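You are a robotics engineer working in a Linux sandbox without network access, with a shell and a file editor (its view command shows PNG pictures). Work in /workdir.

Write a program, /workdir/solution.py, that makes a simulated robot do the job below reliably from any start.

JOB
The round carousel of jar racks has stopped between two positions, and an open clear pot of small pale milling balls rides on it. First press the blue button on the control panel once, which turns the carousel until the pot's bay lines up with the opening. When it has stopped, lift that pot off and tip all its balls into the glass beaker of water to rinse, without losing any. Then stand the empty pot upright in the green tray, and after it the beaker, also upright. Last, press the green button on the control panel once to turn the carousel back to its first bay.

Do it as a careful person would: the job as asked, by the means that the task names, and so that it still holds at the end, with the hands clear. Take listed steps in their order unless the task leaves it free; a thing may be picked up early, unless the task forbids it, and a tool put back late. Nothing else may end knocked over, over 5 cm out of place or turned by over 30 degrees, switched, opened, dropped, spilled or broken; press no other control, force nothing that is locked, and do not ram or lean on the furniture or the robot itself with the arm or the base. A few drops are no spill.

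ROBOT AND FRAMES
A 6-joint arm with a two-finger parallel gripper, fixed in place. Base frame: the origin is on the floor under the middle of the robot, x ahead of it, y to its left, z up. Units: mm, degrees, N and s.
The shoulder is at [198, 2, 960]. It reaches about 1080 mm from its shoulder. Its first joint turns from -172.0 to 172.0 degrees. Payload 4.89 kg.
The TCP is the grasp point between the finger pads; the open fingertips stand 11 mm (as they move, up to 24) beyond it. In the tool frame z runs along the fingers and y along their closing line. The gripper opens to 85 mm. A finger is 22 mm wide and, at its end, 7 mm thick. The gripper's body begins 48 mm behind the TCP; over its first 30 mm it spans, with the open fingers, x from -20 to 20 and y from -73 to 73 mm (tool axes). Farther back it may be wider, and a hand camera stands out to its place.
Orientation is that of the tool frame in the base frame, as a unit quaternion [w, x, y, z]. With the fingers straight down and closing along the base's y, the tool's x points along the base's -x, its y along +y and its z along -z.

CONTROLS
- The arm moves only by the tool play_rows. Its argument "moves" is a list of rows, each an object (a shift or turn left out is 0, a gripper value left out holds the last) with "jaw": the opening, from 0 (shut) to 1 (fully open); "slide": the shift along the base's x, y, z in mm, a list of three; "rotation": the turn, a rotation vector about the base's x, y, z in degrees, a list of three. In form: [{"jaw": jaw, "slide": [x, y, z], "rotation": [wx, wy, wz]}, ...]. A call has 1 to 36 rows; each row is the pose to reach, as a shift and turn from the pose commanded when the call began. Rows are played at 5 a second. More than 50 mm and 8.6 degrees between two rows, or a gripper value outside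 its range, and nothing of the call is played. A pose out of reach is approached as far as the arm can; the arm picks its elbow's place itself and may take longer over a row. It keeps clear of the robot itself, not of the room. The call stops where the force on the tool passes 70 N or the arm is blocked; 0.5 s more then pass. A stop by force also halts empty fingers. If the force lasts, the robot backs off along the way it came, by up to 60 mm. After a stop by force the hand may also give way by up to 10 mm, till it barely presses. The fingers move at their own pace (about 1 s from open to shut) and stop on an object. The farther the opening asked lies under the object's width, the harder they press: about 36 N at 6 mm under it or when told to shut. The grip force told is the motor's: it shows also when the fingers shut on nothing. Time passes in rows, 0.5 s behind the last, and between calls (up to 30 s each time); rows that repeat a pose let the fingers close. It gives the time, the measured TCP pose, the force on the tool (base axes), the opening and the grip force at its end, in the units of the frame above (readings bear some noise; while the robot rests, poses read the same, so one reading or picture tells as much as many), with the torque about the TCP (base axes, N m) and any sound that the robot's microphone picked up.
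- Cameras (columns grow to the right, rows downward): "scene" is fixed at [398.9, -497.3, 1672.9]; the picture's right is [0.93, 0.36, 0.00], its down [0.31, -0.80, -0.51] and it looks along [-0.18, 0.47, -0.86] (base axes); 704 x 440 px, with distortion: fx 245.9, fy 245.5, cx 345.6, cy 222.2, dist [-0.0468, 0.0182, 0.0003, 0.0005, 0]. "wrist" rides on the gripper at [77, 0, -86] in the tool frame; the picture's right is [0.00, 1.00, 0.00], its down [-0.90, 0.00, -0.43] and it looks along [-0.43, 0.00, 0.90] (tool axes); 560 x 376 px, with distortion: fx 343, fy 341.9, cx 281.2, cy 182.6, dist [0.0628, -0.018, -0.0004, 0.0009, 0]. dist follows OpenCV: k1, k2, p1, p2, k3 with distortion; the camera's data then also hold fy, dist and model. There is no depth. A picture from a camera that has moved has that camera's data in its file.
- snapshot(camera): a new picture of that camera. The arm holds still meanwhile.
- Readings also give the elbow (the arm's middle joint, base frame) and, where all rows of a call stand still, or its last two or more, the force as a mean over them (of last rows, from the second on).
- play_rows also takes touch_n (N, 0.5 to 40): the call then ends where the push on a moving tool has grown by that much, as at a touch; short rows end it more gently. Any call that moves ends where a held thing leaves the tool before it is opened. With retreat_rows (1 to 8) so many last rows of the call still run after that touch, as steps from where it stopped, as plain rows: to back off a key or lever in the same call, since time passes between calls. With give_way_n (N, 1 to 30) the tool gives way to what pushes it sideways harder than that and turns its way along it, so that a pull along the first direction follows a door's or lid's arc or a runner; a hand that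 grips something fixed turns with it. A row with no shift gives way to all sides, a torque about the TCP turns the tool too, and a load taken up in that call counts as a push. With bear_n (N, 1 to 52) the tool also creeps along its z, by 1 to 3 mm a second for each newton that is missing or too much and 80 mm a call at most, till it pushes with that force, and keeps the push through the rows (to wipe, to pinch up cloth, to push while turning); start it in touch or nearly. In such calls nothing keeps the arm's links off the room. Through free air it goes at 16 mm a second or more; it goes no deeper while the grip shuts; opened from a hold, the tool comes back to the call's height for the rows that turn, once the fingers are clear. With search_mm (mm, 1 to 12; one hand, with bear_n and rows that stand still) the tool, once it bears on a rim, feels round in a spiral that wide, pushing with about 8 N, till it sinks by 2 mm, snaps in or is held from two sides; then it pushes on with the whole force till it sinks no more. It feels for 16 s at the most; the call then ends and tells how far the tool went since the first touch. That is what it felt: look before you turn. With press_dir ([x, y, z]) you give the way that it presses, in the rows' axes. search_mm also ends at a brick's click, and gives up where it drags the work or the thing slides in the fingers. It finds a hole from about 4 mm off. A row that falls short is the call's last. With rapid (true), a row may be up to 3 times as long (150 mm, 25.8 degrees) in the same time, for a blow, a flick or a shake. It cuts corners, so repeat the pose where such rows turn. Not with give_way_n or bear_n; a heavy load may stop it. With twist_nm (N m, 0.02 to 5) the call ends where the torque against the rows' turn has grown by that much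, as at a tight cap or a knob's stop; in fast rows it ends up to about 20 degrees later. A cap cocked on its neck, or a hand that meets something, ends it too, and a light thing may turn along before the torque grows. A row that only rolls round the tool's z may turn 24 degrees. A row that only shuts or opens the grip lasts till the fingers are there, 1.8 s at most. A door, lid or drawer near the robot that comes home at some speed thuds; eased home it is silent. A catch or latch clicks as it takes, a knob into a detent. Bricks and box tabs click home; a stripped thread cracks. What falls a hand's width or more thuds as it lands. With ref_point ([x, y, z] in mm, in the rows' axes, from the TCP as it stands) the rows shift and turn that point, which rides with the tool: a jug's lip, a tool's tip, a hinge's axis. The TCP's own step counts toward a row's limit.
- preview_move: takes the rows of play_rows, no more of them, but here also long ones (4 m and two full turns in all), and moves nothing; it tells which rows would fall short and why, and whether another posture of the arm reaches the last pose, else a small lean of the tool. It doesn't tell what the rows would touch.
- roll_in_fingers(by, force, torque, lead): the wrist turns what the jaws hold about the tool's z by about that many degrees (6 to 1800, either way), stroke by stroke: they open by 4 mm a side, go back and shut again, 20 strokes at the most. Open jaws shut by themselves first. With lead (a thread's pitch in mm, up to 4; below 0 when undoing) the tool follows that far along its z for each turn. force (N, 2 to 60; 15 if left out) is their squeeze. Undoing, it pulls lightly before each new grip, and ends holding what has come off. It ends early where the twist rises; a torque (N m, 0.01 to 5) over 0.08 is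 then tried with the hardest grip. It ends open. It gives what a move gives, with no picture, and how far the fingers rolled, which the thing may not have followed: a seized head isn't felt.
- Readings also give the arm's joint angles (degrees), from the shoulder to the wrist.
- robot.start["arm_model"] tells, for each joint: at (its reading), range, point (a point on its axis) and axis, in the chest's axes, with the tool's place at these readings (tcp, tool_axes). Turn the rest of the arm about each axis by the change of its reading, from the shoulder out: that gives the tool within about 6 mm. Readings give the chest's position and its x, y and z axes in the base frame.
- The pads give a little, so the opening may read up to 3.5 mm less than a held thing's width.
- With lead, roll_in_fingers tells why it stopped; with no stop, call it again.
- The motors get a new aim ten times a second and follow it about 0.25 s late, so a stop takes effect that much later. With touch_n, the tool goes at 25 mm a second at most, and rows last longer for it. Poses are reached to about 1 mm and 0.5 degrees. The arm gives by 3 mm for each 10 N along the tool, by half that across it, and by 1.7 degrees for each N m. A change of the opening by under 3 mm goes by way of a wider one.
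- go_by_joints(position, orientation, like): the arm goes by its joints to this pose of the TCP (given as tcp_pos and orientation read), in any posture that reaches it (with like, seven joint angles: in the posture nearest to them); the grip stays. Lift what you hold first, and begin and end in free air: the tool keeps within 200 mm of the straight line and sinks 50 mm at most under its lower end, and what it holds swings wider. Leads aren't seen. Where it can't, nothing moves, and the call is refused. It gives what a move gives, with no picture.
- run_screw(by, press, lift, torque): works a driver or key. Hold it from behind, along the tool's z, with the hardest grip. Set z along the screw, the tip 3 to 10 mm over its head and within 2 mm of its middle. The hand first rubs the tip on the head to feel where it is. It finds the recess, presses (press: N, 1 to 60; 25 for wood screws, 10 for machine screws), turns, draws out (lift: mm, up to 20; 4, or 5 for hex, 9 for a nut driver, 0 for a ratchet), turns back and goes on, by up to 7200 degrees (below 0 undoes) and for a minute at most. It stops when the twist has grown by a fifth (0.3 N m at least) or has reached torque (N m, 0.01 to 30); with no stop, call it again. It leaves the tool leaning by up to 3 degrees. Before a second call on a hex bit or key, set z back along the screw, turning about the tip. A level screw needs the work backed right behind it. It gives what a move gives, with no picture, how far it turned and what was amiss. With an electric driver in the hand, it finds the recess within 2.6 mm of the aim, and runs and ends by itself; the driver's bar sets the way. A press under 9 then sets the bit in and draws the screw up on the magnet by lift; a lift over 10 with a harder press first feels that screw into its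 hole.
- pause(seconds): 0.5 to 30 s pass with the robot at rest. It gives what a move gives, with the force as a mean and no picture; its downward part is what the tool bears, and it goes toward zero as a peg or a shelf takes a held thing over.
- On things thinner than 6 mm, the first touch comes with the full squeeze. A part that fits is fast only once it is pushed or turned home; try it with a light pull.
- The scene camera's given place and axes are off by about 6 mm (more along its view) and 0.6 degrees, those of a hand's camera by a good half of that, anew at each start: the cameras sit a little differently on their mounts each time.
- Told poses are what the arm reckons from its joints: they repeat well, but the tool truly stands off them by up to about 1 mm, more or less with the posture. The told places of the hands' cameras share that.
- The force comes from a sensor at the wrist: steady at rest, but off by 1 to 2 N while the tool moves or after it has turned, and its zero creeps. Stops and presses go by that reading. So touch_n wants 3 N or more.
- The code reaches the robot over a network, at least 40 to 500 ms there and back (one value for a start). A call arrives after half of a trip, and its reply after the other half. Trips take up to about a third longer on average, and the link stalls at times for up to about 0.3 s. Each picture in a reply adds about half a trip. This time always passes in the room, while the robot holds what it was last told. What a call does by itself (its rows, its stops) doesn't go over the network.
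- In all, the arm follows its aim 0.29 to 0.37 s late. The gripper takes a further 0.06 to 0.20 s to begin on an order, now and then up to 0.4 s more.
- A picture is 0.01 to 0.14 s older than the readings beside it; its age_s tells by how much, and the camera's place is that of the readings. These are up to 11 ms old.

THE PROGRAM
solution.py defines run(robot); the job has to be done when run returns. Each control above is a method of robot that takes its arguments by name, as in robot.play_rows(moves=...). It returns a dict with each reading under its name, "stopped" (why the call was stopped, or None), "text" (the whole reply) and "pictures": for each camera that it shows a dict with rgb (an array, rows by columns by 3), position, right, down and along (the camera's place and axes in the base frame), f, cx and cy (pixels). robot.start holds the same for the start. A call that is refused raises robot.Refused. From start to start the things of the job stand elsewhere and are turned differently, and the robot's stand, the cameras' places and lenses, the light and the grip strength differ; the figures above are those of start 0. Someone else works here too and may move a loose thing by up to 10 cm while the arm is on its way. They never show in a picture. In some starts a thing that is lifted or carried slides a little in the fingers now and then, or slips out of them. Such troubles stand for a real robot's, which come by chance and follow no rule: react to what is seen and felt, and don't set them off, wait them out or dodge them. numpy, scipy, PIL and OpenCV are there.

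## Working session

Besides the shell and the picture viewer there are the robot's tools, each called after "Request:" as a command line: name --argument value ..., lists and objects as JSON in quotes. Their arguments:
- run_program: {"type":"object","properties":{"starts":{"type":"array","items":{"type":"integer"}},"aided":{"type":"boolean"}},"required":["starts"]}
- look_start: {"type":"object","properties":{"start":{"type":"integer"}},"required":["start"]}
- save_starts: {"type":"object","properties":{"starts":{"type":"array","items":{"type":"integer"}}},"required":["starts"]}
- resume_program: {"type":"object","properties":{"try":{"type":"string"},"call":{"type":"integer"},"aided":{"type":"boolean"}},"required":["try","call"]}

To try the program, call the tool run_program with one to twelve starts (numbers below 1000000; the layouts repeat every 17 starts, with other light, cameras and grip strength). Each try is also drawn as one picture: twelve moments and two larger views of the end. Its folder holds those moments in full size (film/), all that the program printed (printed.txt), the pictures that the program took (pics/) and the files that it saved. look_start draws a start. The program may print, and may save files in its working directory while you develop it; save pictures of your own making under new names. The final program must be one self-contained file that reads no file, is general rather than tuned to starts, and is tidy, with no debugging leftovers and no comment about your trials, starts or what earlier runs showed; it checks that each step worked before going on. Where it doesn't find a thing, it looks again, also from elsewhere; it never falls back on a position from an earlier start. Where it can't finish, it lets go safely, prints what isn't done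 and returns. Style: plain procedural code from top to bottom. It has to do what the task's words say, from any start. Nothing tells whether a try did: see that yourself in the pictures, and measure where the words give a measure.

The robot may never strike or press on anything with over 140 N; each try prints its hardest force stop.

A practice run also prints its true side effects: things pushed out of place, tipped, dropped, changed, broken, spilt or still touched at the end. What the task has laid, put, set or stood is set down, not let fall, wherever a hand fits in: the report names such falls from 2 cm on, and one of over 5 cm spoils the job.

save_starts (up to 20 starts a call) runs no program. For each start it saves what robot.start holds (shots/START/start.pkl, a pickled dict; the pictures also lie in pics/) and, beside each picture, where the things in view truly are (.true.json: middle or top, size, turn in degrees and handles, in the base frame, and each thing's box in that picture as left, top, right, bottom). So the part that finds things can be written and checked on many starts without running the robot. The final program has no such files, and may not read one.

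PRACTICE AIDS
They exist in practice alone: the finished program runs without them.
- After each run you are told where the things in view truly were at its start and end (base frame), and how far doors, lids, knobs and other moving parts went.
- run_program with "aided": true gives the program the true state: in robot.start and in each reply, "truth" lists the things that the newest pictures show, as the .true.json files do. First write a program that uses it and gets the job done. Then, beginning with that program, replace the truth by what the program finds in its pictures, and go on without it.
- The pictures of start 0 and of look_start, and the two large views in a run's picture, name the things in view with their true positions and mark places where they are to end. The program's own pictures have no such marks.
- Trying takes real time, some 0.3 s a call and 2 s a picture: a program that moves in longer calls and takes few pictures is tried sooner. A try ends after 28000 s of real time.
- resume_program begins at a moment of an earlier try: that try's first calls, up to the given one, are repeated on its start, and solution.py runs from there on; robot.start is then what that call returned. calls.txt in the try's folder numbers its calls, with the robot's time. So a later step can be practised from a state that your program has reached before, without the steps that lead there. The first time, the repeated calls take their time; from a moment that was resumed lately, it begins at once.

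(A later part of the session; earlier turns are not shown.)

View /workdir/v.png

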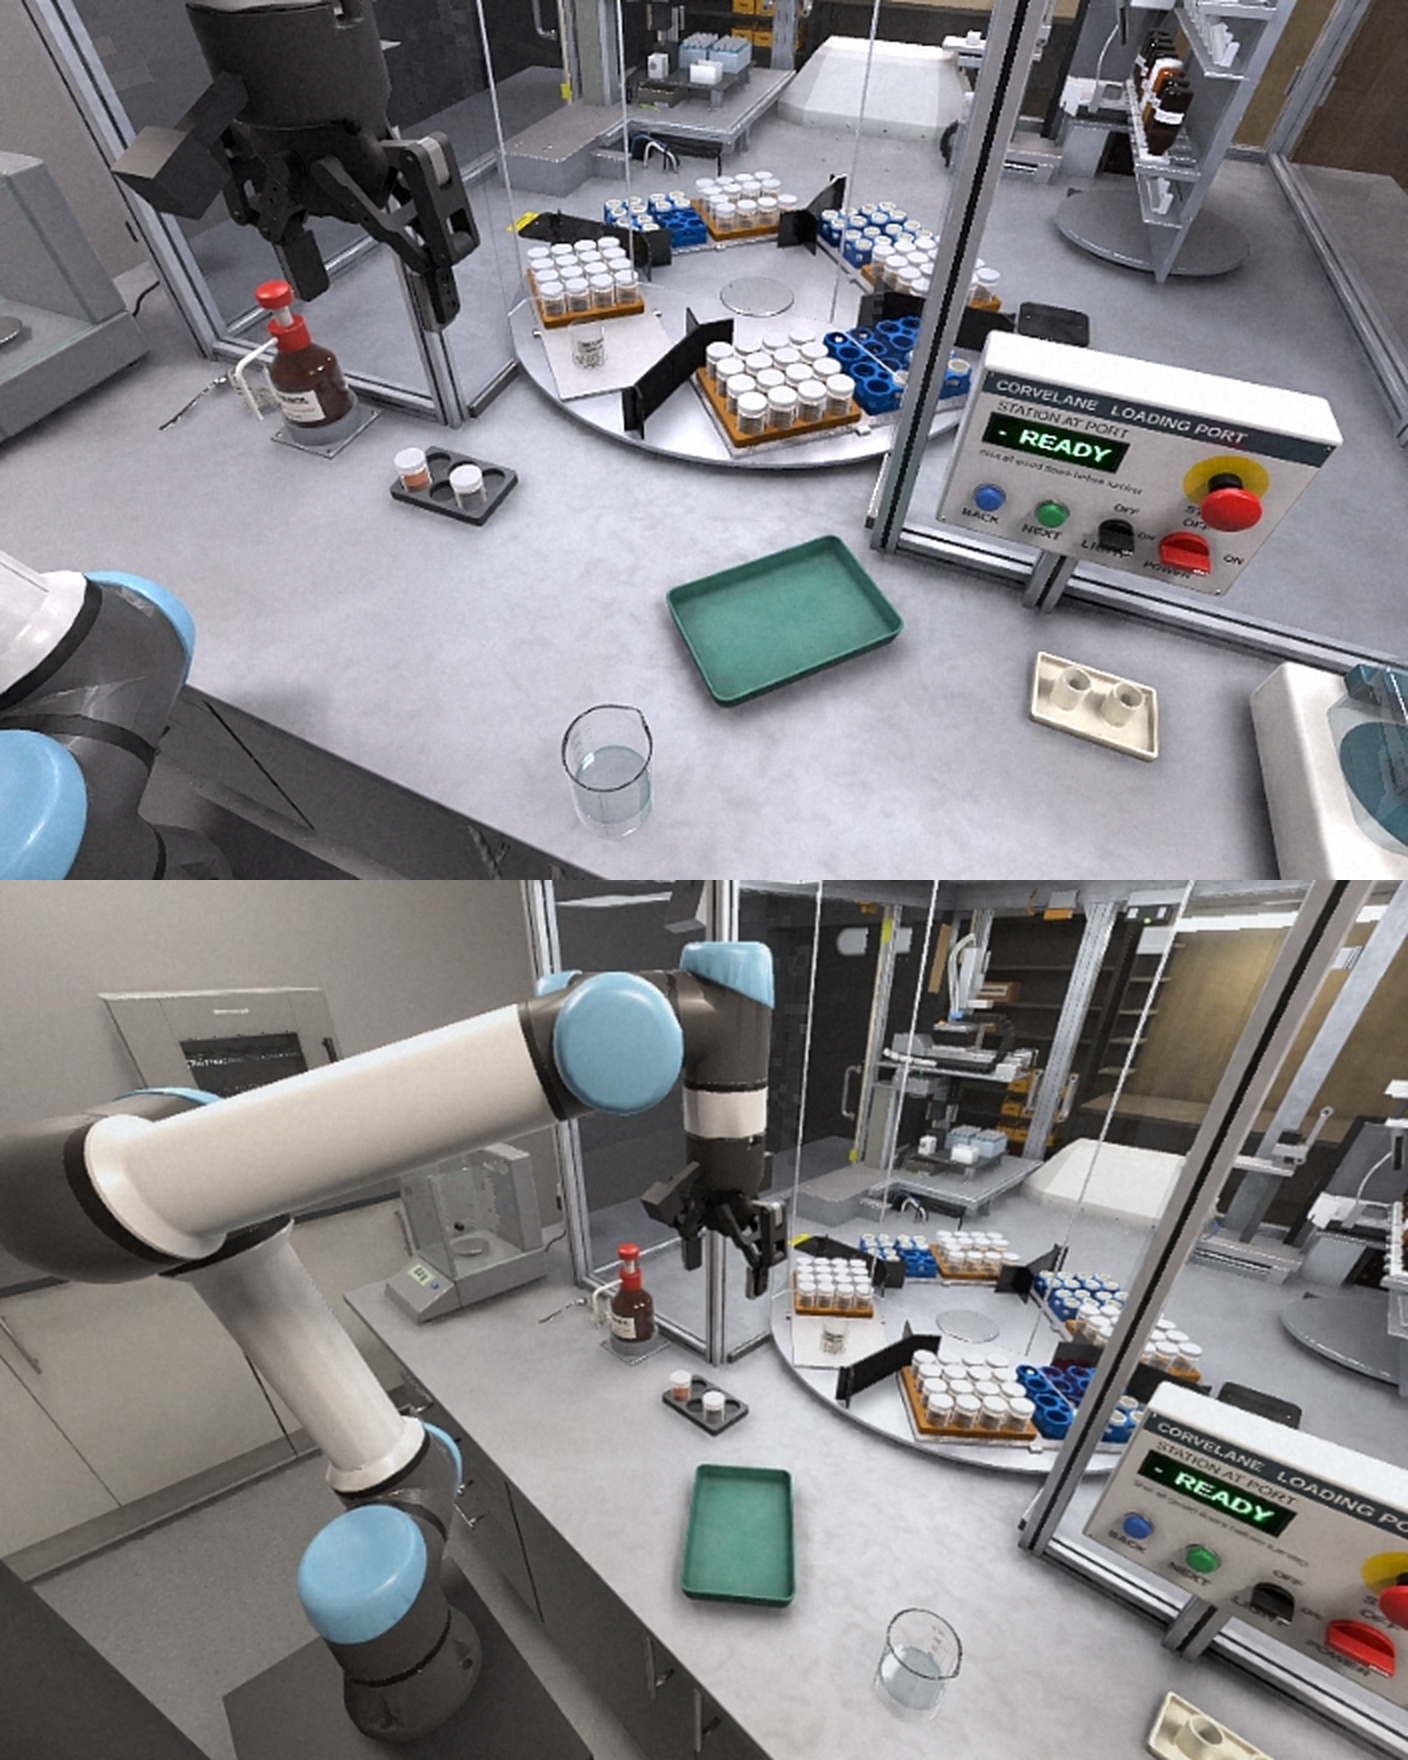

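```bash
mkdir -p /workdir/dev; cd /workdir/dev; cat > kin.py <<'E'
import numpy as np, pickle
from scipy.spatial.transform import Rotation as Rot
d=pickle.load(open('/workdir/shots/0/start.pkl','rb'))
M=d['arm_model']; CH=np.array([0,0,960.])
J=[0,1,3,4,5,6]
AT=np.array(M['at'])[J]; PT=np.array(M['point'])[J]+CH; AX=np.array(M['axis'])[J]; AX/=np.linalg.norm(AX,axis=1)[:,None]
RG=np.array(M['range'])[J]
def fk(q):
    R=np.eye(3); t=np.zeros(3); P=[];A=[]
    for i in range(6):
        P.append(R@PT[i]+t); A.append(R@AX[i])
        r=Rot.from_rotvec(AX[i]*np.radians(q[i]-AT[i])).as_matrix()
        t=R@(PT[i]-r@PT[i])+t; R=R@r
    return R@(np.array(M['tcp'])+CH)+t, R@np.array(M['tool_axes']).T, np.array(P), np.array(A)
def ik(p,R,q):
    q=np.array(q,float)
    for _ in range(60):
        c,Rc,P,A=fk(q)
        e=np.r_[p-c,200*Rot.from_matrix(R@Rc.T).as_rotvec()]
        if np.linalg.norm(e)<0.1: return q,True
        Jm=np.vstack([np.cross(A,c-P).T,200*A.T])
        dq=np.degrees(Jm.T@np.linalg.solve(Jm@Jm.T+25*np.eye(6),e))
        q+=dq*min(1,15/np.abs(dq).max())
    return q,False
def ori(psi,th):
    a,b=np.radians([psi,th])
    z=np.array([np.cos(b)*np.cos(a),np.cos(b)*np.sin(a),-np.sin(b)]); x=np.array([np.sin(b)*np.cos(a),np.sin(b)*np.sin(a),np.cos(b)])
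    return np.c_[x,np.cross(z,x),z]
def follow(W,q,n=15,show=True):
    W=np.array(W,float)
    for a,b in zip(W[:-1],W[1:]):
        okk=True
        for s in np.linspace(0,1,n)[1:]:
            w=a+(b-a)*s; q,ok=ik(w[:3],ori(*w[3:5]),q); okk&=ok and (q>RG[:,0]).all() and (q<RG[:,1]).all()
        if show:
            _,_,P,_=fk(q); print(b,okk,q.round(0),'elbow',P[2].round(),'w1',P[3].round(),'w2',P[4].round(),'w3',P[5].round())
    return q
if __name__=='__main__':
    np.set_printoptions(suppress=True,linewidth=200)
    follow([[199,-442,1309,180,90],[400,-300,1250,90,90],[400,-300,1250,0,90],[450,-400,1200,0,50],[520,-475,1030,0,30],[620,-475,1020,0,30],[520,-475,1030,0,30],[550,-200,1150,0,50],[780,-100,920,0,45],[600,-200,1050,0,45],[480,-380,1020,60,45],[480,-380,985,60,165]],AT)
E
python3 kin.py
cat > base.py <<'E'
import numpy as np, cv2, pickle, time
from scipy.spatial.transform import Rotation as Rot
def ori(psi,th):
    a,b=np.radians([psi,th])
    z=np.array([np.cos(b)*np.cos(a),np.cos(b)*np.sin(a),-np.sin(b)]); x=np.array([np.sin(b)*np.cos(a),np.sin(b)*np.sin(a),np.cos(b)])
    return np.c_[x,np.cross(z,x),z]
S={}
def init(robot,w=None):
    S['r']=robot; S['last']=robot.start; S['n']=0
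    S['w']=np.r_[robot.start['tcp_pos'],180,90] if w is None else np.array(w,float)
def cur():
    q=S['last']['orientation']; return np.array(S['last']['tcp_pos']),Rot.from_quat([q[1],q[2],q[3],q[0]]).as_matrix()
def go(w,v=35,om=7,jaw=None,**kw):
    w=np.array(w,float); a=S['w'].copy(); a[:3]=cur()[0]
    n=int(np.ceil(max(np.linalg.norm(w[:3]-a[:3])/v,np.linalg.norm(w[3:]-a[3:])/om,1)))
    W=[a+(w-a)*s for s in np.linspace(0,1,n+1)[1:]]
    for i in range(0,n,22):
        p,R=cur()
        rows=[dict(slide=(x[:3]-p).tolist(),rotation=Rot.from_matrix(ori(*x[3:])@R.T).as_rotvec(degrees=True).tolist()) for x in W[i:i+22]]
        if jaw is not None:
            for r in rows: r['jaw']=jaw
        S['last']=r=S['r'].play_rows(moves=rows,**kw)
        if r['stopped']: break
    S['w']=w
    print('go',w,'->',r['time_s'],r['tcp_pos'],r['wrist_force'],r['grip_width'],r['joint angles'],r['stopped'],list(r.get('pictures',{})))
    return r
def jaw(j,n=1):
    S['last']=r=S['r'].play_rows(moves=[dict(jaw=j)]*n); print('jaw',r['text']); return r
def snap(name,cam='wrist'):
    r=S['r'].snapshot(camera=cam)
    pickle.dump(r,open(f'{name}.pkl','wb')); return r
def truth(r,n):
    for t in r.get('truth',[]):
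        if t['name']==n: return t
E
cat > e1.py <<'E'
def run(robot):
    init(robot)
    print(robot.start['truth'])
    B=np.array([652,-475,1018.])
    go([400,-300,1250,90,90]); r=snap('a0'); print(r['text'])
    r=go([450,-300,1250,0,90]); print(r['text']); snap('a1')
    go([450,-350,1250,0,45]); snap('a2')
    go([450,-200,1200,10,20]); snap('a3')
    go([470,-480,1100,0,30],jaw=0); snap('a4')
    go([560,-475,1020,0,30]); snap('a5')
    go([605,-475,1020.5,0,30]); snap('a6')
    r=go([630,-475,1020.5,0,30],v=2,touch_n=8); print(r['text']); 
    go([560,-475,1020,0,30])
    for i in range(4):
        r=snap(f'b{i}','scene'); print(r['time_s'],truth(r,'ball pot'))
        r=robot.pause(seconds=1.0); print(r['text'])
    go([500,-300,1150,0,45],jaw=1)
    r=go([600,-150,1150,0,45]); r=snap('a7'); t=truth(r,'ball pot'); print(t)
    c=np.array(t['centre'])
    go([c[0]-110,c[1],c[2]+110,0,45]); snap('a8')
    go([c[0]-50,c[1],c[2]+60,0,45]); snap('a9')
E
cat base.py e1.py > ../solution.py
```

```text
[ 400. -300. 1250.   90.   90.] True [-59.  -6.  80.  74.  90.  31.] elbow [  44.   41. 1383.] w1 [ 240. -281. 1492.] w2 [ 348. -215. 1492.] w3 [ 400. -300. 1392.]
[ 400. -300. 1250.    0.   90.] True [-59.  -6.  80.  74.  90. 121.] elbow [  43.   41. 1383.] w1 [ 239. -281. 1492.] w2 [ 348. -215. 1492.] w3 [ 400. -300. 1392.]
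[ 450. -400. 1200.    0.   50.] True [-76.  -6.  99. 104.  51. 107.] elbow [  56.   46. 1382.] w1 [ 148. -335. 1366.] w2 [ 271. -305. 1366.] w3 [ 359. -400. 1309.]
[ 520. -475. 1030.    0.   30.] True [-77.  17. 113. 152.  33. 115.] elbow [  96. -122. 1366.] w1 [ 165. -414. 1114.] w2 [ 289. -385. 1114.] w3 [ 397. -475. 1101.]
[ 620. -475. 1020.    0.   30.] True [-67.  27. 103. 165.  37. 131.] elbow [ 143. -175. 1338.] w1 [ 261. -449. 1084.] w2 [ 378. -399. 1084.] w3 [ 497. -475. 1091.]
[ 520. -475. 1030.    0.   30.] True [-77.  17. 113. 152.  33. 115.] elbow [  96. -122. 1366.] w1 [ 165. -414. 1114.] w2 [ 289. -385. 1114.] w3 [ 397. -475. 1101.]
[ 550. -200. 1150.    0.   50.] True [-51. -14. 117. 130.  60. 137.] elbow [  -1.   87. 1372.] w1 [ 240. -211. 1289.] w2 [ 339. -131. 1289.] w3 [ 459. -200. 1259.]
[ 780. -100.  920.    0.   45.] True [-24.  31. 110. 183.  73. 162.] elbow [ 261.  -83. 1325.] w1 [ 489. -186. 1024.] w2 [ 541.  -70. 1024.] w3 [ 679. -100. 1020.]
[ 600. -200. 1050.    0.   45.] True [-47.  -1. 125. 158.  59. 143.] elbow [  59.   12. 1385.] w1 [ 279. -226. 1165.] w2 [ 372. -140. 1165.] w3 [ 499. -200. 1150.]
[ 480. -380. 1020.   60.   45.] True [-70.  21.  86.  74.  57.  40.] elbow [ 118. -140. 1357.] w1 [ 246. -493. 1245.] w2 [ 366. -449. 1245.] w3 [ 430. -467. 1120.]
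[ 480. -380.  985.   60.  165.] True [-32.  28. 112. 148. 165.  82.] elbow [ 232.  -99. 1336.] w1 [ 446. -233. 1035.] w2 [ 513. -125. 1035.] w3 [ 549. -261. 1022.]
```

Request:
run_program --starts '[0]' --aided true

```text
start 0: the program crashed; ended at 24 s after 17 calls; force stops 0; side effects: none; picture: runs/002_start0/film.png
truly, at the start (base frame, mm): back button middle [652.0, -475.0, 1018.0], slid to -0.0 (shut 0.0, open 4.0); ball pot middle [860.0, 67.0, 913.0], turned 49.0 degrees; lab beaker middle [492.0, -366.0, 897.0], turned -101.0 degrees; jar tray top [425.0, -145.0, 854.0], turned -35.0 degrees; next button middle [652.0, -530.0, 1018.0], slid to -0.0 (shut 0.0, open 4.0)
truly, at the end (base frame, mm): back button middle [652.0, -475.0, 1018.0], slid to -0.0 (shut 0.0, open 4.0); ball pot middle [835.0, -213.0, 913.0], turned 98.0 degrees; lab beaker middle [492.0, -366.0, 897.0], turned -101.0 degrees; jar tray top [425.0, -145.0, 854.0], turned -35.0 degrees; next button middle [652.0, -530.0, 1018.0], slid to -0.0 (shut 0.0, open 4.0); cell light switch middle [647.0, -585.0, 1016.0], turned to 90.0 degrees (shut 0.0, open 90.0); crucible middle [583.0, -595.0, 872.0], turned -90.0 degrees; firing tray middle [585.0, -620.0, 857.0], turned -92.0 degrees; crucible middle [583.0, -640.0, 872.0], turned -53.0 degrees; jar tray middle [425.0, -145.0, 864.0], turned -35.0 degrees
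truly, parts that move: back button slides from 0 (shut) to 4 (open) mm: -0 at the start, -0 to 3.3 on the way, -0 at the end; next button slides from 0 (shut) to 4 (open) mm: -0 at the start, -0 to -0 on the way, -0 at the end; cell light switch turns from 0 (shut) to 90 (open) degrees: 90 at the start, 90 to 90 on the way, 90 at the end; cell power switch turns from 0 (shut) to 90 (open) degrees: 90 at the start, 90 to 90 on the way, 90 at the end; emergency stop button slides from 0 (shut) to 8 (open) mm: 0 at the start, 0 to 0 on the way, 0 at the end
rce: [0.3, -0.5, 13.6]
moment: [0.24, -0.07, -0.07]
grip_width: 85.3
grasp_force: 0.2
joint angles: [-53.3, -0.3, 0.0, 74.3, 73.8, 90.2, 126.6]
elbow: [64.1, 6.0, 1385.1]
joints allow a turn about the tool's z of: [40.0, -300.0]
chest position: [-0.1, 0.1, 960.0]
chest axes: [[1.0, 0.0, 0.0], [0.0, 1.0, 0.0], [0.0, 0.0, 1.0]]
go [ 450. -350. 1250.    0.   45.] -> 9.7 [450.0, -349.8, 1251.0] [1.1, 0.3, 10.7] 85.3 [-77.0, -13.3, 0.0, 99.4, 98.7, 46.3, 107.9] None []
go [ 450. -200. 1200.   10.   20.] -> 11.8 [450.0, -200.1, 1199.3] [2.2, 1.5, 10.2] 85.3 [-82.6, -33.3, 0.0, 126.5, 87.0, 20.1, 83.3] None []
go [ 470. -480. 1100.    0.   30.] -> 15.0 [469.9, -480.0, 1099.6] [2.2, 1.4, 11.1] 0.0 [-82.4, 8.0, 0.0, 109.8, 130.4, 30.5, 104.7] None []
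go [ 560. -475. 1020.    0.   30.] -> 16.9 [560.3, -474.8, 1020.5] [1.5, 1.2, 11.1] 0.0 [-72.4, 21.7, 0.0, 109.7, 159.4, 34.7, 122.7] None []
go [ 605.  -475.  1020.5    0.    30. ] -> 18.4 [604.7, -474.8, 1020.2] [1.7, 1.1, 10.7] 0.0 [-68.1, 25.6, 0.0, 104.9, 162.9, 36.6, 128.3] None []
go [ 630.  -475.  1020.5    0.    30. ] -> 22.0 [624.4, -475.0, 1021.0] [-4.6, 0.1, 0.2] 0.0 [-66.4, 27.5, 0.0, 102.6, 164.9, 37.2, 131.1] stopped in row 13: the force on the tool changed by as much as was asked; the commanded pose now lies on the row's line, as far along as the tool got []
time_s: 22.0
tcp_pos: [624.4, -475.0, 1021.0]
orientation: [-0.002, 0.865, 0.001, 0.502]
wrist_force: [-4.6, 0.1, 0.2]
moment: [-0.01, -0.01, -0.01]
grip_width: 0.0
grasp_force: 25.9
joint angles: [-66.4, 27.5, 0.0, 102.6, 164.9, 37.2, 131.1]
elbow: [145.0, -177.1, 1337.0]
joints allow a turn about the tool's z of: [40.0, -300.0]
chest position: [-0.2, 0.1, 960.0]
chest axes: [[1.0, 0.0, 0.0001], [0.0, 1.0, 0.0], [-0.0001, 0.0, 1.0]]
heard: click
stopped in row 13: the force on the tool changed by as much as was asked; the commanded pose now lies on the row's line, as far along as the tool got
go [ 560. -475. 1020.    0.   30.] -> 23.3 [560.8, -475.2, 1019.5] [0.4, -0.4, 0.2] 0.0 [-72.5, 22.1, 0.0, 109.8, 160.3, 34.2, 123.2] None []
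Traceback (most recent call last):
  File "solution.py", line 49, in run
    r=snap(f'b{i}','scene'); print(r['time_s'],truth(r,'ball pot'))
                                   ~^^^^^^^^^^
KeyError: 'time_s'
```

```bash
cd /workdir; ls runs/*; head -40 runs/002_start0/printed.txt; cat runs/002_start0/calls.txt; ls runs/002_start0/pics; python3 -c "
import pickle
r=pickle.load(open('runs/002_start0/a1.pkl','rb')); print(r.keys()); print(r['text']); print(r['truth'])
from PIL import Image
W=Image.new('RGB',(560*3,376*3))
for i in range(7):
    W.paste(Image.fromarray(pickle.load(open(f'runs/002_start0/a{i}.pkl','rb'))['pictures']['wrist']['rgb']),(560*(i%3),376*(i//3)))
W.save('v.png')
"
```

```text
a0.pkl
a1.pkl
a2.pkl
a3.pkl
a4.pkl
a5.pkl
a6.pkl
b0.pkl
calls.txt
film
film.png
pics
printed.txt
solution.py
[{'name': 'back button', 'centre': [652.0, -475.0, 1018.0], 'handles': [[647.0, -475.0, 1018.0]], 'moves': 'slides', 'axis': [1.0, 0.0, 0.0], 'now': -0.0, 'shut_open': [0.0, 4.0]}, {'name': 'ball pot', 'centre': [860.0, 67.0, 913.0], 'size': [48.0, 48.0, 60.0], 'yaw': 49.0, 'tilt': 0, 'foot_top_z': [883.0, 943.0]}, {'name': 'lab beaker', 'centre': [492.0, -366.0, 897.0], 'size': [75.0, 71.0, 95.0], 'yaw': -101.0, 'tilt': 0, 'foot_top_z': [850.0, 945.0]}, {'name': 'jar tray', 'top': [425.0, -145.0, 854.0], 'size': [196.0, 126.0], 'yaw': -35.0}, {'name': 'next button', 'centre': [652.0, -530.0, 1018.0], 'handles': [[647.0, -530.0, 1018.0]], 'moves': 'slides', 'axis': [1.0, 0.0, 0.0], 'now': -0.0, 'shut_open': [0.0, 4.0]}]
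go [ 400. -300. 1250.   90.   90.] -> 3.4 [400.1, -299.8, 1249.3] [0.0, 0.1, 9.6] 85.3 [-58.7, -5.8, 0.0, 79.7, 73.8, 89.8, 31.3] None []
taken
go [ 450. -300. 1250.    0.   90.] -> 7.1 [450.0, -300.2, 1250.5] [0.3, -0.5, 13.6] 85.3 [-53.3, -0.3, 0.0, 74.3, 73.8, 90.2, 126.6] None []
time_s: 7.1
tcp_pos: [450.0, -300.2, 1250.5]
orientation: [0.0, 1.0, 0.001, -0.003]
wrist_force: [0.3, -0.5, 13.6]
moment: [0.24, -0.07, -0.07]
grip_width: 85.3
grasp_force: 0.2
joint angles: [-53.3, -0.3, 0.0, 74.3, 73.8, 90.2, 126.6]
elbow: [64.1, 6.0, 1385.1]
joints allow a turn about the tool's z of: [40.0, -300.0]
chest position: [-0.1, 0.1, 960.0]
chest axes: [[1.0, 0.0, 0.0], [0.0, 1.0, 0.0], [0.0, 0.0, 1.0]]
go [ 450. -350. 1250.    0.   45.] -> 9.7 [450.0, -349.8, 1251.0] [1.1, 0.3, 10.7] 85.3 [-77.0, -13.3, 0.0, 99.4, 98.7, 46.3, 107.9] None []
go [ 450. -200. 1200.   10.   20.] -> 11.8 [450.0, -200.1, 1199.3] [2.2, 1.5, 10.2] 85.3 [-82.6, -33.3, 0.0, 126.5, 87.0, 20.1, 83.3] None []
go [ 470. -480. 1100.    0.   30.] -> 15.0 [469.9, -480.0, 1099.6] [2.2, 1.4, 11.1] 0.0 [-82.4, 8.0, 0.0, 109.8, 130.4, 30.5, 104.7] None []
go [ 560. -475. 1020.    0.   30.] -> 16.9 [560.3, -474.8, 1020.5] [1.5, 1.2, 11.1] 0.0 [-72.4, 21.7, 0.0, 109.7, 159.4, 34.7, 122.7] None []
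go [ 605.  -475.  1020.5    0.    30. ] -> 18.4 [604.7, -474.8, 1020.2] [1.7, 1.1, 10.7] 0.0 [-68.1, 25.6, 0.0, 104.9, 162.9, 36.6, 128.3] None []
go [ 630.  -475.  1020.5    0.    30. ] -> 22.0 [624.4, -475.0, 1021.0] [-4.6, 0.1, 0.2] 0.0 [-66.4, 27.5, 0.0, 102.6, 164.9, 37.2, 131.1] stopped in row 13: the force on the tool changed by as much as was asked; the commanded pose now lies on the row's line, as far along as the tool got []
time_s: 22.0
tcp_pos: [624.4, -475.0, 1021.0]
orientation: [-0.002, 0.865, 0.001, 0.502]
wrist_force: [-4.6, 0.1, 0.2]
moment: [-0.01, -0.01, -0.01]
grip_width: 0.0
grasp_force: 25.9
joint angles: [-66.4, 27.5, 0.0, 102.6, 164.9, 37.2, 131.1]
elbow: [145.0, -177.1, 1337.0]
joints allow a turn about the tool's z of: [40.0, -300.0]
chest position: [-0.2, 0.1, 960.0]
chest axes: [[1.0, 0.0, 0.0001], [0.0, 1.0, 0.0], [-0.0001, 0.0, 1.0]]
heard: click
stopped in row 13: the force on the tool changed by as much as was asked; the commanded pose now lies on the row's line, as far along as the tool got
go [ 560. -475. 1020.    0.   30.] -> 23.3 [560.8, -475.2, 1019.5] [0.4, -0.4, 0.2] 0.0 [-72.5, 22.1, 0.0, 109.8, 160.3, 34.2, 123.2] None []
Traceback (most recent call last):
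1 3.4 s play_rows
2 3.6 s snapshot
3 7.1 s play_rows
4 7.3 s snapshot
5 9.7 s play_rows
6 9.9 s snapshot
7 11.8 s play_rows
8 12.0 s snapshot
9 15.0 s play_rows
10 15.1 s snapshot
11 16.9 s play_rows
12 17.1 s snapshot
13 18.4 s play_rows
14 18.6 s snapshot
15 22.0 s play_rows
16 23.3 s play_rows
17 23.5 s snapshot
000_scene.json
000_scene.png
000_wrist.json
000_wrist.png
002_wrist.json
002_wrist.png
005_wrist.json
005_wrist.png
007_wrist.json
007_wrist.png
009_wrist.json
009_wrist.png
012_wrist.json
012_wrist.png
014_wrist.json
014_wrist.png
016_wrist.json
016_wrist.png
020_scene.json
020_scene.png
dict_keys(['stopped', 'text', 'taken', 'truth', 'pictures'])
taken
[{'name': 'back button', 'centre': [652.0, -475.0, 1018.0], 'handles': [[647.0, -475.0, 1018.0]], 'moves': 'slides', 'axis': [1.0, 0.0, 0.0], 'now': -0.0, 'shut_open': [0.0, 4.0]}, {'name': 'ball pot', 'centre': [860.0, 67.0, 913.0], 'size': [48.0, 48.0, 60.0], 'yaw': 49.0, 'tilt': 0, 'foot_top_z': [883.0, 943.0]}, {'name': 'lab beaker', 'centre': [492.0, -366.0, 897.0], 'size': [75.0, 71.0, 95.0], 'yaw': -101.0, 'tilt': 0, 'foot_top_z': [850.0, 945.0]}, {'name': 'jar tray', 'top': [425.0, -145.0, 854.0], 'size': [196.0, 126.0], 'yaw': -35.0}, {'name': 'next button', 'centre': [652.0, -530.0, 1018.0], 'handles': [[647.0, -530.0, 1018.0]], 'moves': 'slides', 'axis': [1.0, 0.0, 0.0], 'now': -0.0, 'shut_open': [0.0, 4.0]}, {'name': 'jar tray', 'centre': [425.0, -145.0, 864.0], 'size': [210.0, 140.0, 28.0], 'yaw': -35.0, 'tilt': 0, 'foot_top_z': [850.0, 878.0]}]
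```

View /workdir/v.png

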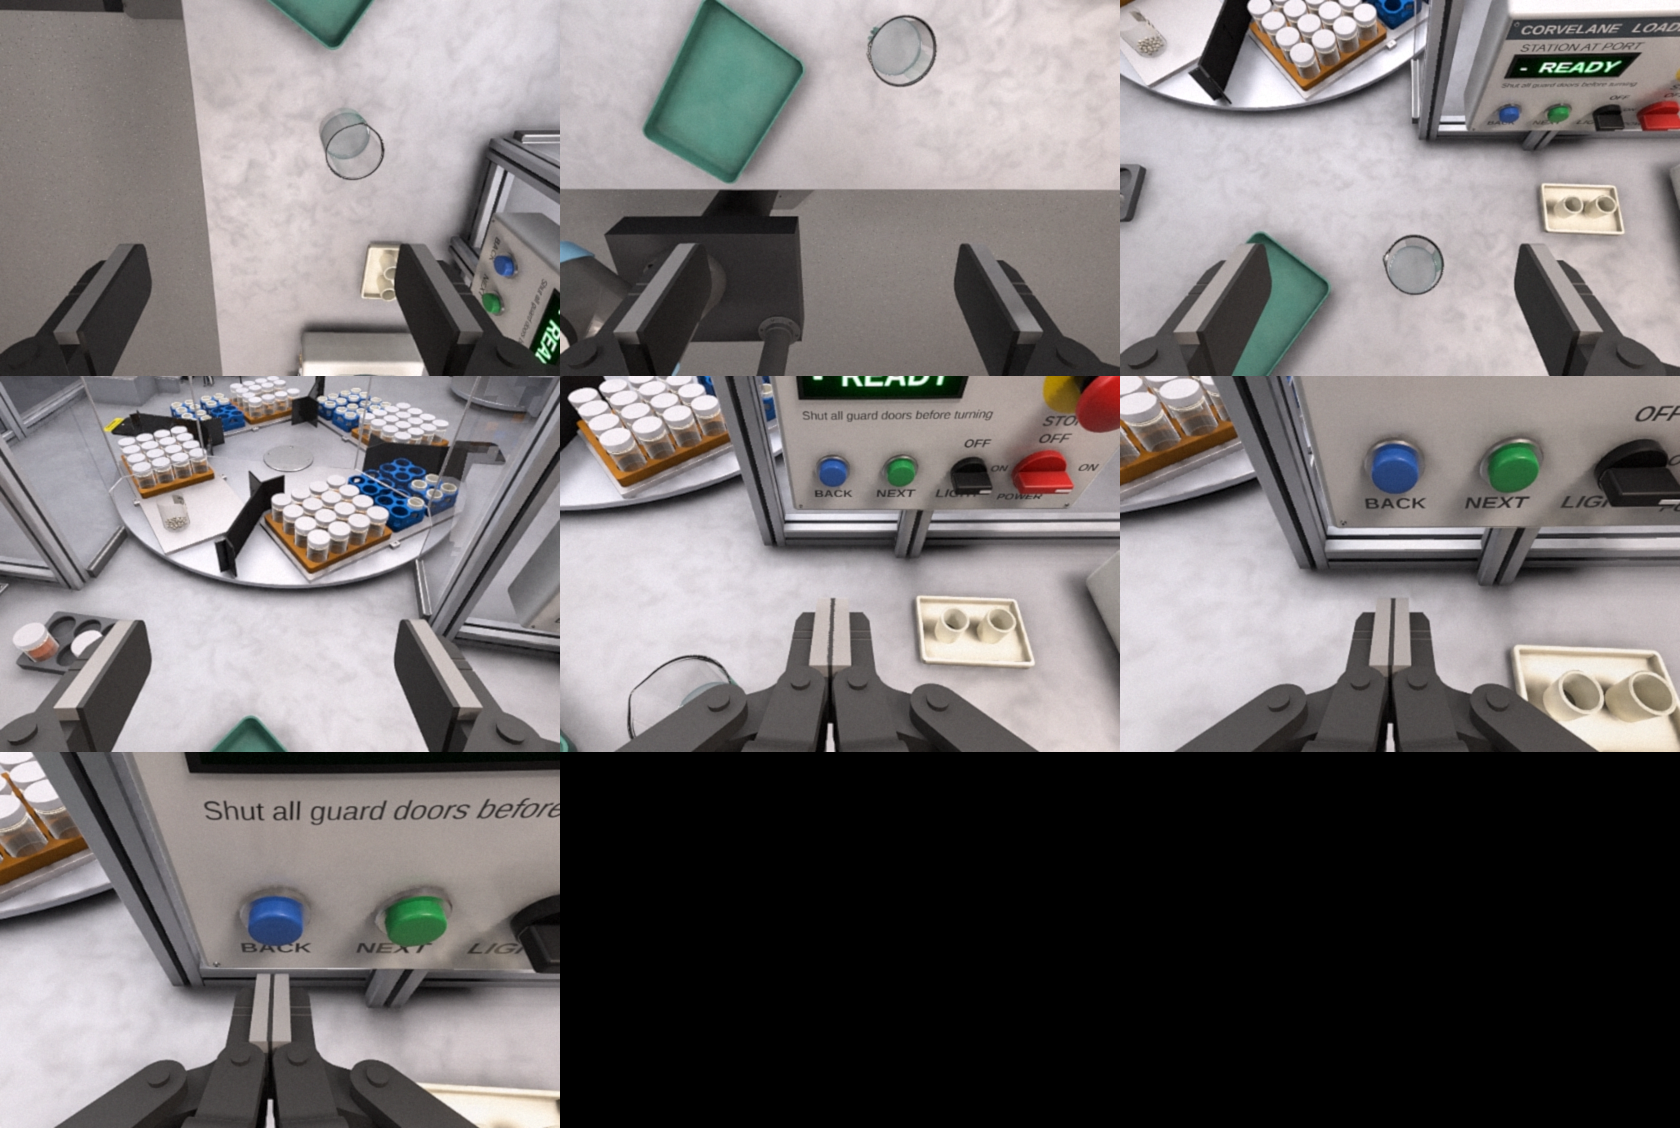

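```bash
cd /workdir/dev; cat > e2.py <<'E'
def run(robot):
    init(robot,[560,-475,1020,0,30])
    for i in range(7):
        r=snap(f'b{i}','scene'); print(truth(r,'ball pot'))
        r=robot.pause(seconds=1.0); print(r['text'].replace('\n',' | '))
    go([500,-400,1150,0,45],jaw=1); snap('a0')
    r=go([620,-213,1100,0,45]); r=snap('a1'); t=truth(r,'ball pot'); print(t)
    c=np.array(t['centre'])
    go([c[0]-110,c[1],c[2]+110,0,45]); snap('a2')
    go([c[0]-55,c[1],c[2]+60,0,45]); snap('a3')
    go([c[0]-30,c[1],c[2]+30,0,45],v=15); snap('a4')
    go([c[0],c[1],c[2],0,45],v=10); snap('a5')
    jaw(0.45); jaw(0.45,3); snap('a6')
    r=robot.pause(seconds=0.5); print(r['text'])
    go([c[0],c[1],c[2]+30,0,45],v=10); snap('a7')
    r=robot.pause(seconds=0.5); print(r['text'])
    go([c[0]-150,c[1],c[2]+100,0,45],v=20); r=snap('a8'); print(r['truth'])
    snap('s0','scene')
E
cat base.py e2.py > ../solution.py
cat > /workdir/dev/mont.py <<'E'
import sys,pickle,numpy as np,cv2
# mont.py cols scale files...
cols=int(sys.argv[1]); sc=float(sys.argv[2]); ims=[]
for f in sys.argv[3:]:
    if f.endswith('.pkl'):
        im=list(pickle.load(open(f,'rb'))['pictures'].values())[0]['rgb'][...,::-1].copy()
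    else: im=cv2.imread(f)
    im=cv2.resize(im,None,fx=sc,fy=sc,interpolation=cv2.INTER_CUBIC if sc>1 else cv2.INTER_AREA)
    cv2.putText(im,'/'.join(f.split('/')[-3:]).replace('runs/','').replace('/pics',''),(3,14),0,0.45,(0,255,255),1); ims.append(im)
h=max(i.shape[0] for i in ims); w=max(i.shape[1] for i in ims)
W=np.zeros((h*((len(ims)+cols-1)//cols),w*cols,3),np.uint8)
for k,i in enumerate(ims): W[h*(k//cols):h*(k//cols)+i.shape[0],w*(k%cols):w*(k%cols)+i.shape[1]]=i
cv2.imwrite('/workdir/v.png',W)
E
```

```text
(no output)
```

Request:
resume_program --try "002_start0" --call 16 --aided true

```text
start 0: the program ran to its end; ended at 61 s after 36 calls; force stops 0; side effects: ball pot is still touched; picture: runs/003_start0/film.png
truly, at the start (base frame, mm): back button middle [652.0, -475.0, 1018.0], slid to -0.0 (shut 0.0, open 4.0); ball pot middle [860.0, 67.0, 913.0], turned 49.0 degrees; lab beaker middle [492.0, -366.0, 897.0], turned -101.0 degrees; jar tray top [425.0, -145.0, 854.0], turned -35.0 degrees; next button middle [652.0, -530.0, 1018.0], slid to -0.0 (shut 0.0, open 4.0)
truly, at the end (base frame, mm): back button middle [652.0, -475.0, 1018.0], slid to -0.0 (shut 0.0, open 4.0); ball pot middle [686.0, -215.0, 1013.0], turned 100.0 degrees; lab beaker middle [492.0, -366.0, 897.0], turned -101.0 degrees; next button middle [652.0, -530.0, 1018.0], slid to -0.0 (shut 0.0, open 4.0); jar lid middle [822.0, -78.0, 934.0], turned 95.0 degrees; sample jar middle [822.0, -78.0, 911.0], turned 95.0 degrees; jar lid middle [861.0, -78.0, 934.0], turned 134.0 degrees; jar lid middle [822.0, -38.0, 934.0], turned -148.0 degrees; sample jar middle [861.0, -78.0, 911.0], turned 134.0 degrees; sample jar middle [822.0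, -38.0, 911.0], turned -148.0 degrees; jar lid middle [861.0, -38.0, 934.0], turned -22.0 degrees; jar lid middle [900.0, -78.0, 934.0], turned -78.0 degrees; jar lid middle [822.0, 2.0, 934.0], turned 81.0 degrees; sample jar middle [861.0, -38.0, 911.0], turned -22.0 degrees; sample jar middle [900.0, -78.0, 911.0], turned -78.0 degrees; jar lid middle [899.0, -38.0, 934.0], turned 23.0 degrees
truly, parts that move: back button slides from 0 (shut) to 4 (open) mm: -0 at the start, -0 to 3.3 on the way, -0 at the end; next button slides from 0 (shut) to 4 (open) mm: -0 at the start, -0 to -0 on the way, -0 at the end; cell light switch turns from 0 (shut) to 90 (open) degrees: 90 at the start, 90 to 90 on the way, 90 at the end; cell power switch turns from 0 (shut) to 90 (open) degrees: 90 at the start, 90 to 90 on the way, 90 at the end; mixer hood turns from 0 (shut) to 80 (open) degrees: -0 at the start, -0 to -0 on the way, -0 at the end; mixer cup turns from 0 (shut) to 360 (open) degrees: -0 at the start, -0 to -0 on the way, -0 at the end; mixer start button slides from 0 (shut) to 4 (open) mm: -0 at the start, -0 to -0 on the way, -0 at the end
, 1302.0]
chest position: [-0.1, 0.1, 960.0]
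chest axes: [[1.0, 0.0, 0.0], [0.0, 1.0, 0.0], [0.0, 0.0, 1.0]]
go [ 686. -215. 1013.    0.   45.] -> 60.4 [686.3, -214.8, 1013.4] [1.2, -0.6, 0.5] 47.2 [-40.7, 13.9, 0.0, 115.5, 166.6, 62.5, 148.6] None []
[{'name': 'back button', 'centre': [652.0, -475.0, 1018.0], 'handles': [[647.0, -475.0, 1018.0]], 'moves': 'slides', 'axis': [1.0, 0.0, 0.0], 'now': -0.0, 'shut_open': [0.0, 4.0]}, {'name': 'ball pot', 'centre': [686.0, -215.0, 1013.0], 'size': [48.0, 48.0, 60.0], 'yaw': 100.0, 'tilt': 0, 'foot_top_z': [983.0, 1043.0]}, {'name': 'lab beaker', 'centre': [492.0, -366.0, 897.0], 'size': [75.0, 71.0, 95.0], 'yaw': -101.0, 'tilt': 0, 'foot_top_z': [850.0, 945.0]}, {'name': 'jar tray', 'top': [425.0, -145.0, 854.0], 'size': [196.0, 126.0], 'yaw': -35.0}, {'name': 'next button', 'centre': [652.0, -530.0, 1018.0], 'handles': [[647.0, -530.0, 1018.0]], 'moves': 'slides', 'axis': [1.0, 0.0, 0.0], 'now': -0.0, 'shut_open': [0.0, 4.0]}, {'name': 'jar lid', 'centre': [822.0, -78.0, 934.0], 'size': [37.0, 36.0, 8.0], 'yaw': 95.0, 'tilt': 0, 'foot_top_z': [930.0, 939.0]}, {'name': 'sample jar', 'centre': [822.0, -78.0, 911.0], 'size': [33.0, 33.0, 48.0], 'yaw': 95.0, 'tilt': 0, 'foot_top_z': [887.0, 935.0]}, {'name': 'jar lid', 'centre': [861.0, -78.0, 934.0], 'size': [37.0, 36.0, 8.0], 'yaw': 134.0, 'tilt': 0, 'foot_top_z': [930.0, 939.0]}, {'name': 'jar lid', 'centre': [822.0, -38.0, 934.0], 'size': [37.0, 36.0, 8.0], 'yaw': -148.0, 'tilt': 0, 'foot_top_z': [930.0, 939.0]}, {'name': 'sample jar', 'centre': [861.0, -78.0, 911.0], 'size': [33.0, 33.0, 48.0], 'yaw': 134.0, 'tilt': 0, 'foot_top_z': [887.0, 935.0]}, {'name': 'sample jar', 'centre': [822.0, -38.0, 911.0], 'size': [33.0, 33.0, 48.0], 'yaw': -148.0, 'tilt': 0, 'foot_top_z': [887.0, 935.0]}, {'name': 'jar lid', 'centre': [861.0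, -38.0, 934.0], 'size': [37.0, 36.0, 8.0], 'yaw': -22.0, 'tilt': 0, 'foot_top_z': [930.0, 939.0]}, {'name': 'jar lid', 'centre': [900.0, -78.0, 934.0], 'size': [37.0, 36.0, 8.0], 'yaw': -78.0, 'tilt': 0, 'foot_top_z': [930.0, 939.0]}, {'name': 'jar lid', 'centre': [822.0, 2.0, 934.0], 'size': [37.0, 36.0, 8.0], 'yaw': 81.0, 'tilt': 0, 'foot_top_z': [930.0, 939.0]}, {'name': 'sample jar', 'centre': [861.0, -38.0, 911.0], 'size': [33.0, 33.0, 48.0], 'yaw': -22.0, 'tilt': 0, 'foot_top_z': [887.0, 935.0]}, {'name': 'sample jar', 'centre': [900.0, -78.0, 911.0], 'size': [33.0, 33.0, 48.0], 'yaw': -78.0, 'tilt': 0, 'foot_top_z': [887.0, 935.0]}]
```

```bash
cd /workdir; cut -c1-330 runs/003_start0/printed.txt | grep -v -E '^(chest|elbow|joint)' | head -70; python3 dev/mont.py 3 1 runs/003_start0/a[0-8].pkl
```

```text
{'name': 'ball pot', 'centre': [831.0, -202.0, 913.0], 'size': [48.0, 48.0, 60.0], 'yaw': 96.0, 'tilt': 0, 'foot_top_z': [883.0, 943.0]}
time_s: 25.3 | tcp_pos: [560.7, -475.0, 1019.5] | orientation: [0.001, 0.865, -0.003, 0.501] | wrist_force: [0.3, 0.1, 0.2] | mean force: [0.31, 0.15, 0.35] | moment: [0.0, 0.04, -0.01] | grip_width: 0.0 | grasp_force: 28.7 | joint angles: [-72.4, 22.0, 0.0, 109.8, 160.0, 34.3, 123.1] | elbow: [115.2, -150.1, 1354.0] | chest pos
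{'name': 'ball pot', 'centre': [836.0, -215.0, 913.0], 'size': [48.0, 48.0, 60.0], 'yaw': 99.0, 'tilt': 0, 'foot_top_z': [883.0, 943.0]}
time_s: 27.2 | tcp_pos: [560.7, -475.0, 1019.5] | orientation: [0.001, 0.865, -0.003, 0.501] | wrist_force: [0.4, -0.1, 0.5] | mean force: [0.25, -0.03, 0.3] | moment: [0.0, 0.08, 0.01] | grip_width: 0.0 | grasp_force: 28.9 | joint angles: [-72.4, 22.0, 0.0, 109.8, 160.0, 34.3, 123.1] | elbow: [115.2, -150.1, 1354.0] | chest pos
{'name': 'ball pot', 'centre': [836.0, -215.0, 913.0], 'size': [48.0, 48.0, 60.0], 'yaw': 99.0, 'tilt': 0, 'foot_top_z': [883.0, 943.0]}
time_s: 29.2 | tcp_pos: [560.7, -475.0, 1019.5] | orientation: [0.001, 0.865, -0.003, 0.501] | wrist_force: [0.1, -0.1, 0.5] | mean force: [0.4, -0.17, 0.54] | moment: [0.01, 0.07, 0.0] | grip_width: 0.0 | grasp_force: 28.9 | joint angles: [-72.4, 22.0, 0.0, 109.8, 160.0, 34.3, 123.1] | elbow: [115.2, -150.1, 1354.0] | chest pos
{'name': 'ball pot', 'centre': [836.0, -215.0, 913.0], 'size': [48.0, 48.0, 60.0], 'yaw': 99.0, 'tilt': 0, 'foot_top_z': [883.0, 943.0]}
time_s: 31.1 | tcp_pos: [560.7, -475.0, 1019.5] | orientation: [0.001, 0.865, -0.003, 0.501] | wrist_force: [0.4, -0.2, 0.5] | mean force: [0.35, -0.09, 0.56] | moment: [0.01, 0.09, 0.02] | grip_width: 0.0 | grasp_force: 29.4 | joint angles: [-72.4, 22.0, 0.0, 109.8, 160.0, 34.3, 123.1] | elbow: [115.2, -150.1, 1354.0] | chest p
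{'name': 'ball pot', 'centre': [836.0, -215.0, 913.0], 'size': [48.0, 48.0, 60.0], 'yaw': 99.0, 'tilt': 0, 'foot_top_z': [883.0, 943.0]}
time_s: 33.1 | tcp_pos: [560.7, -475.0, 1019.5] | orientation: [0.001, 0.865, -0.003, 0.501] | wrist_force: [0.4, -0.1, 0.5] | mean force: [0.43, -0.17, 0.54] | moment: [0.01, 0.09, 0.01] | grip_width: 0.0 | grasp_force: 28.8 | joint angles: [-72.4, 22.0, 0.0, 109.8, 160.0, 34.3, 123.1] | elbow: [115.2, -150.1, 1354.0] | chest p
{'name': 'ball pot', 'centre': [836.0, -215.0, 913.0], 'size': [48.0, 48.0, 60.0], 'yaw': 99.0, 'tilt': 0, 'foot_top_z': [883.0, 943.0]}
time_s: 35.0 | tcp_pos: [560.7, -475.0, 1019.5] | orientation: [0.001, 0.865, -0.003, 0.501] | wrist_force: [0.3, -0.5, 0.5] | mean force: [0.38, -0.24, 0.49] | moment: [0.03, 0.1, 0.06] | grip_width: 0.0 | grasp_force: 28.9 | joint angles: [-72.4, 22.0, 0.0, 109.8, 160.0, 34.3, 123.1] | elbow: [115.2, -150.1, 1354.0] | chest po
{'name': 'ball pot', 'centre': [836.0, -215.0, 913.0], 'size': [48.0, 48.0, 60.0], 'yaw': 99.0, 'tilt': 0, 'foot_top_z': [883.0, 943.0]}
time_s: 37.0 | tcp_pos: [560.7, -475.0, 1019.5] | orientation: [0.001, 0.865, -0.003, 0.501] | wrist_force: [0.2, -0.4, 0.2] | mean force: [0.23, -0.35, 0.36] | moment: [0.03, 0.04, 0.04] | grip_width: 0.0 | grasp_force: 28.8 | joint angles: [-72.4, 22.0, 0.0, 109.8, 160.0, 34.3, 123.1] | elbow: [115.2, -150.1, 1354.0] | chest p
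go [ 500. -400. 1150.    0.   45.] -> 38.8 [500.1, -400.1, 1150.7] [0.5, -0.7, 0.5] 85.3 [-72.1, -1.8, 0.0, 105.1, 120.0, 48.0, 114.3] None []
go [ 620. -213. 1100.    0.   45.] -> 41.4 [619.9, -212.8, 1099.5] [-0.5, -0.4, 1.4] 85.3 [-46.3, -1.7, 0.0, 117.6, 150.7, 59.2, 143.4] None []
{'name': 'ball pot', 'centre': [836.0, -215.0, 913.0], 'size': [48.0, 48.0, 60.0], 'yaw': 99.0, 'tilt': 0, 'foot_top_z': [883.0, 943.0]}
go [ 726. -215. 1023.    0.   45.] -> 43.3 [725.7, -215.2, 1023.1] [0.0, -0.4, 1.3] 85.3 [-37.9, 17.6, 0.0, 108.8, 164.6, 64.2, 151.1] None []
go [ 781. -215.  973.    0.   45.] -> 45.1 [781.6, -215.0, 973.2] [-0.2, -0.6, 0.8] 85.3 [-34.5, 28.0, 0.0, 102.4, 169.9, 66.4, 154.0] None []
go [ 806. -215.  943.    0.   45.] -> 46.8 [805.8, -215.5, 943.0] [-1.0, -0.3, 0.8] 85.3 [-33.2, 33.3, 0.0, 99.2, 172.5, 67.2, 155.2] None []
go [ 836. -215.  913.    0.   45.] -> 48.9 [835.7, -214.7, 912.5] [0.0, 0.0, 1.1] 85.3 [-31.5, 39.1, 0.0, 94.7, 174.3, 68.6, 156.9] None []
jaw time_s: 51.7
tcp_pos: [835.6, -214.5, 912.5]
orientation: [0.001, 0.924, -0.003, 0.383]
wrist_force: [-0.1, -0.5, 0.9]
mean force: [-0.03, -0.45, 1.1]
moment: [0.05, 0.04, 0.05]
grip_width: 47.2
grasp_force: 34.8
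jaw time_s: 53.2
tcp_pos: [835.6, -214.5, 912.5]
orientation: [0.001, 0.924, -0.003, 0.383]
wrist_force: [-0.1, -0.6, 1.1]
mean force: [-0.23, -0.61, 1.04]
moment: [0.06, 0.05, 0.06]
grip_width: 47.2
grasp_force: 35.7
time_s: 54.6
tcp_pos: [835.6, -214.5, 912.5]
orientation: [0.001, 0.924, -0.003, 0.383]
wrist_force: [-0.4, -0.7, 1.0]
mean force: [-0.2, -0.66, 0.99]
moment: [0.07, 0.05, 0.07]
grip_width: 47.2
grasp_force: 35.0
go [ 836. -215.  943.    0.   45.] -> 56.3 [836.5, -215.2, 943.3] [0.6, -0.1, -0.4] 47.2 [-31.6, 36.4, 0.0, 93.7, 170.6, 68.2, 156.4] None []
time_s: 57.7
tcp_pos: [836.4, -215.2, 943.3]
orientation: [-0.001, 0.924, 0.001, 0.383]
wrist_force: [0.5, -0.3, 0.0]
mean force: [0.46, -0.05, -0.2]
moment: [0.03, 0.06, 0.03]
grip_width: 47.2
grasp_force: 35.0
go [ 686. -215. 1013.    0.   45.] -> 60.4 [686.3, -214.8, 1013.4] [1.2, -0.6, 0.5] 47.2 [-40.7, 13.9, 0.0, 115.5, 166.6, 62.5, 148.6] None []
[{'name': 'back button', 'centre': [652.0, -475.0, 1018.0], 'handles': [[647.0, -475.0, 1018.0]], 'moves': 'slides', 'axis': [1.0, 0.0, 0.0], 'now': -0.0, 'shut_open': [0.0, 4.0]}, {'name': 'ball pot', 'centre': [686.0, -215.0, 1013.0], 'size': [48.0, 48.0, 60.0], 'yaw': 100.0, 'tilt': 0, 'foot_top_z': [983.0, 1043.0]}, {'name':
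```

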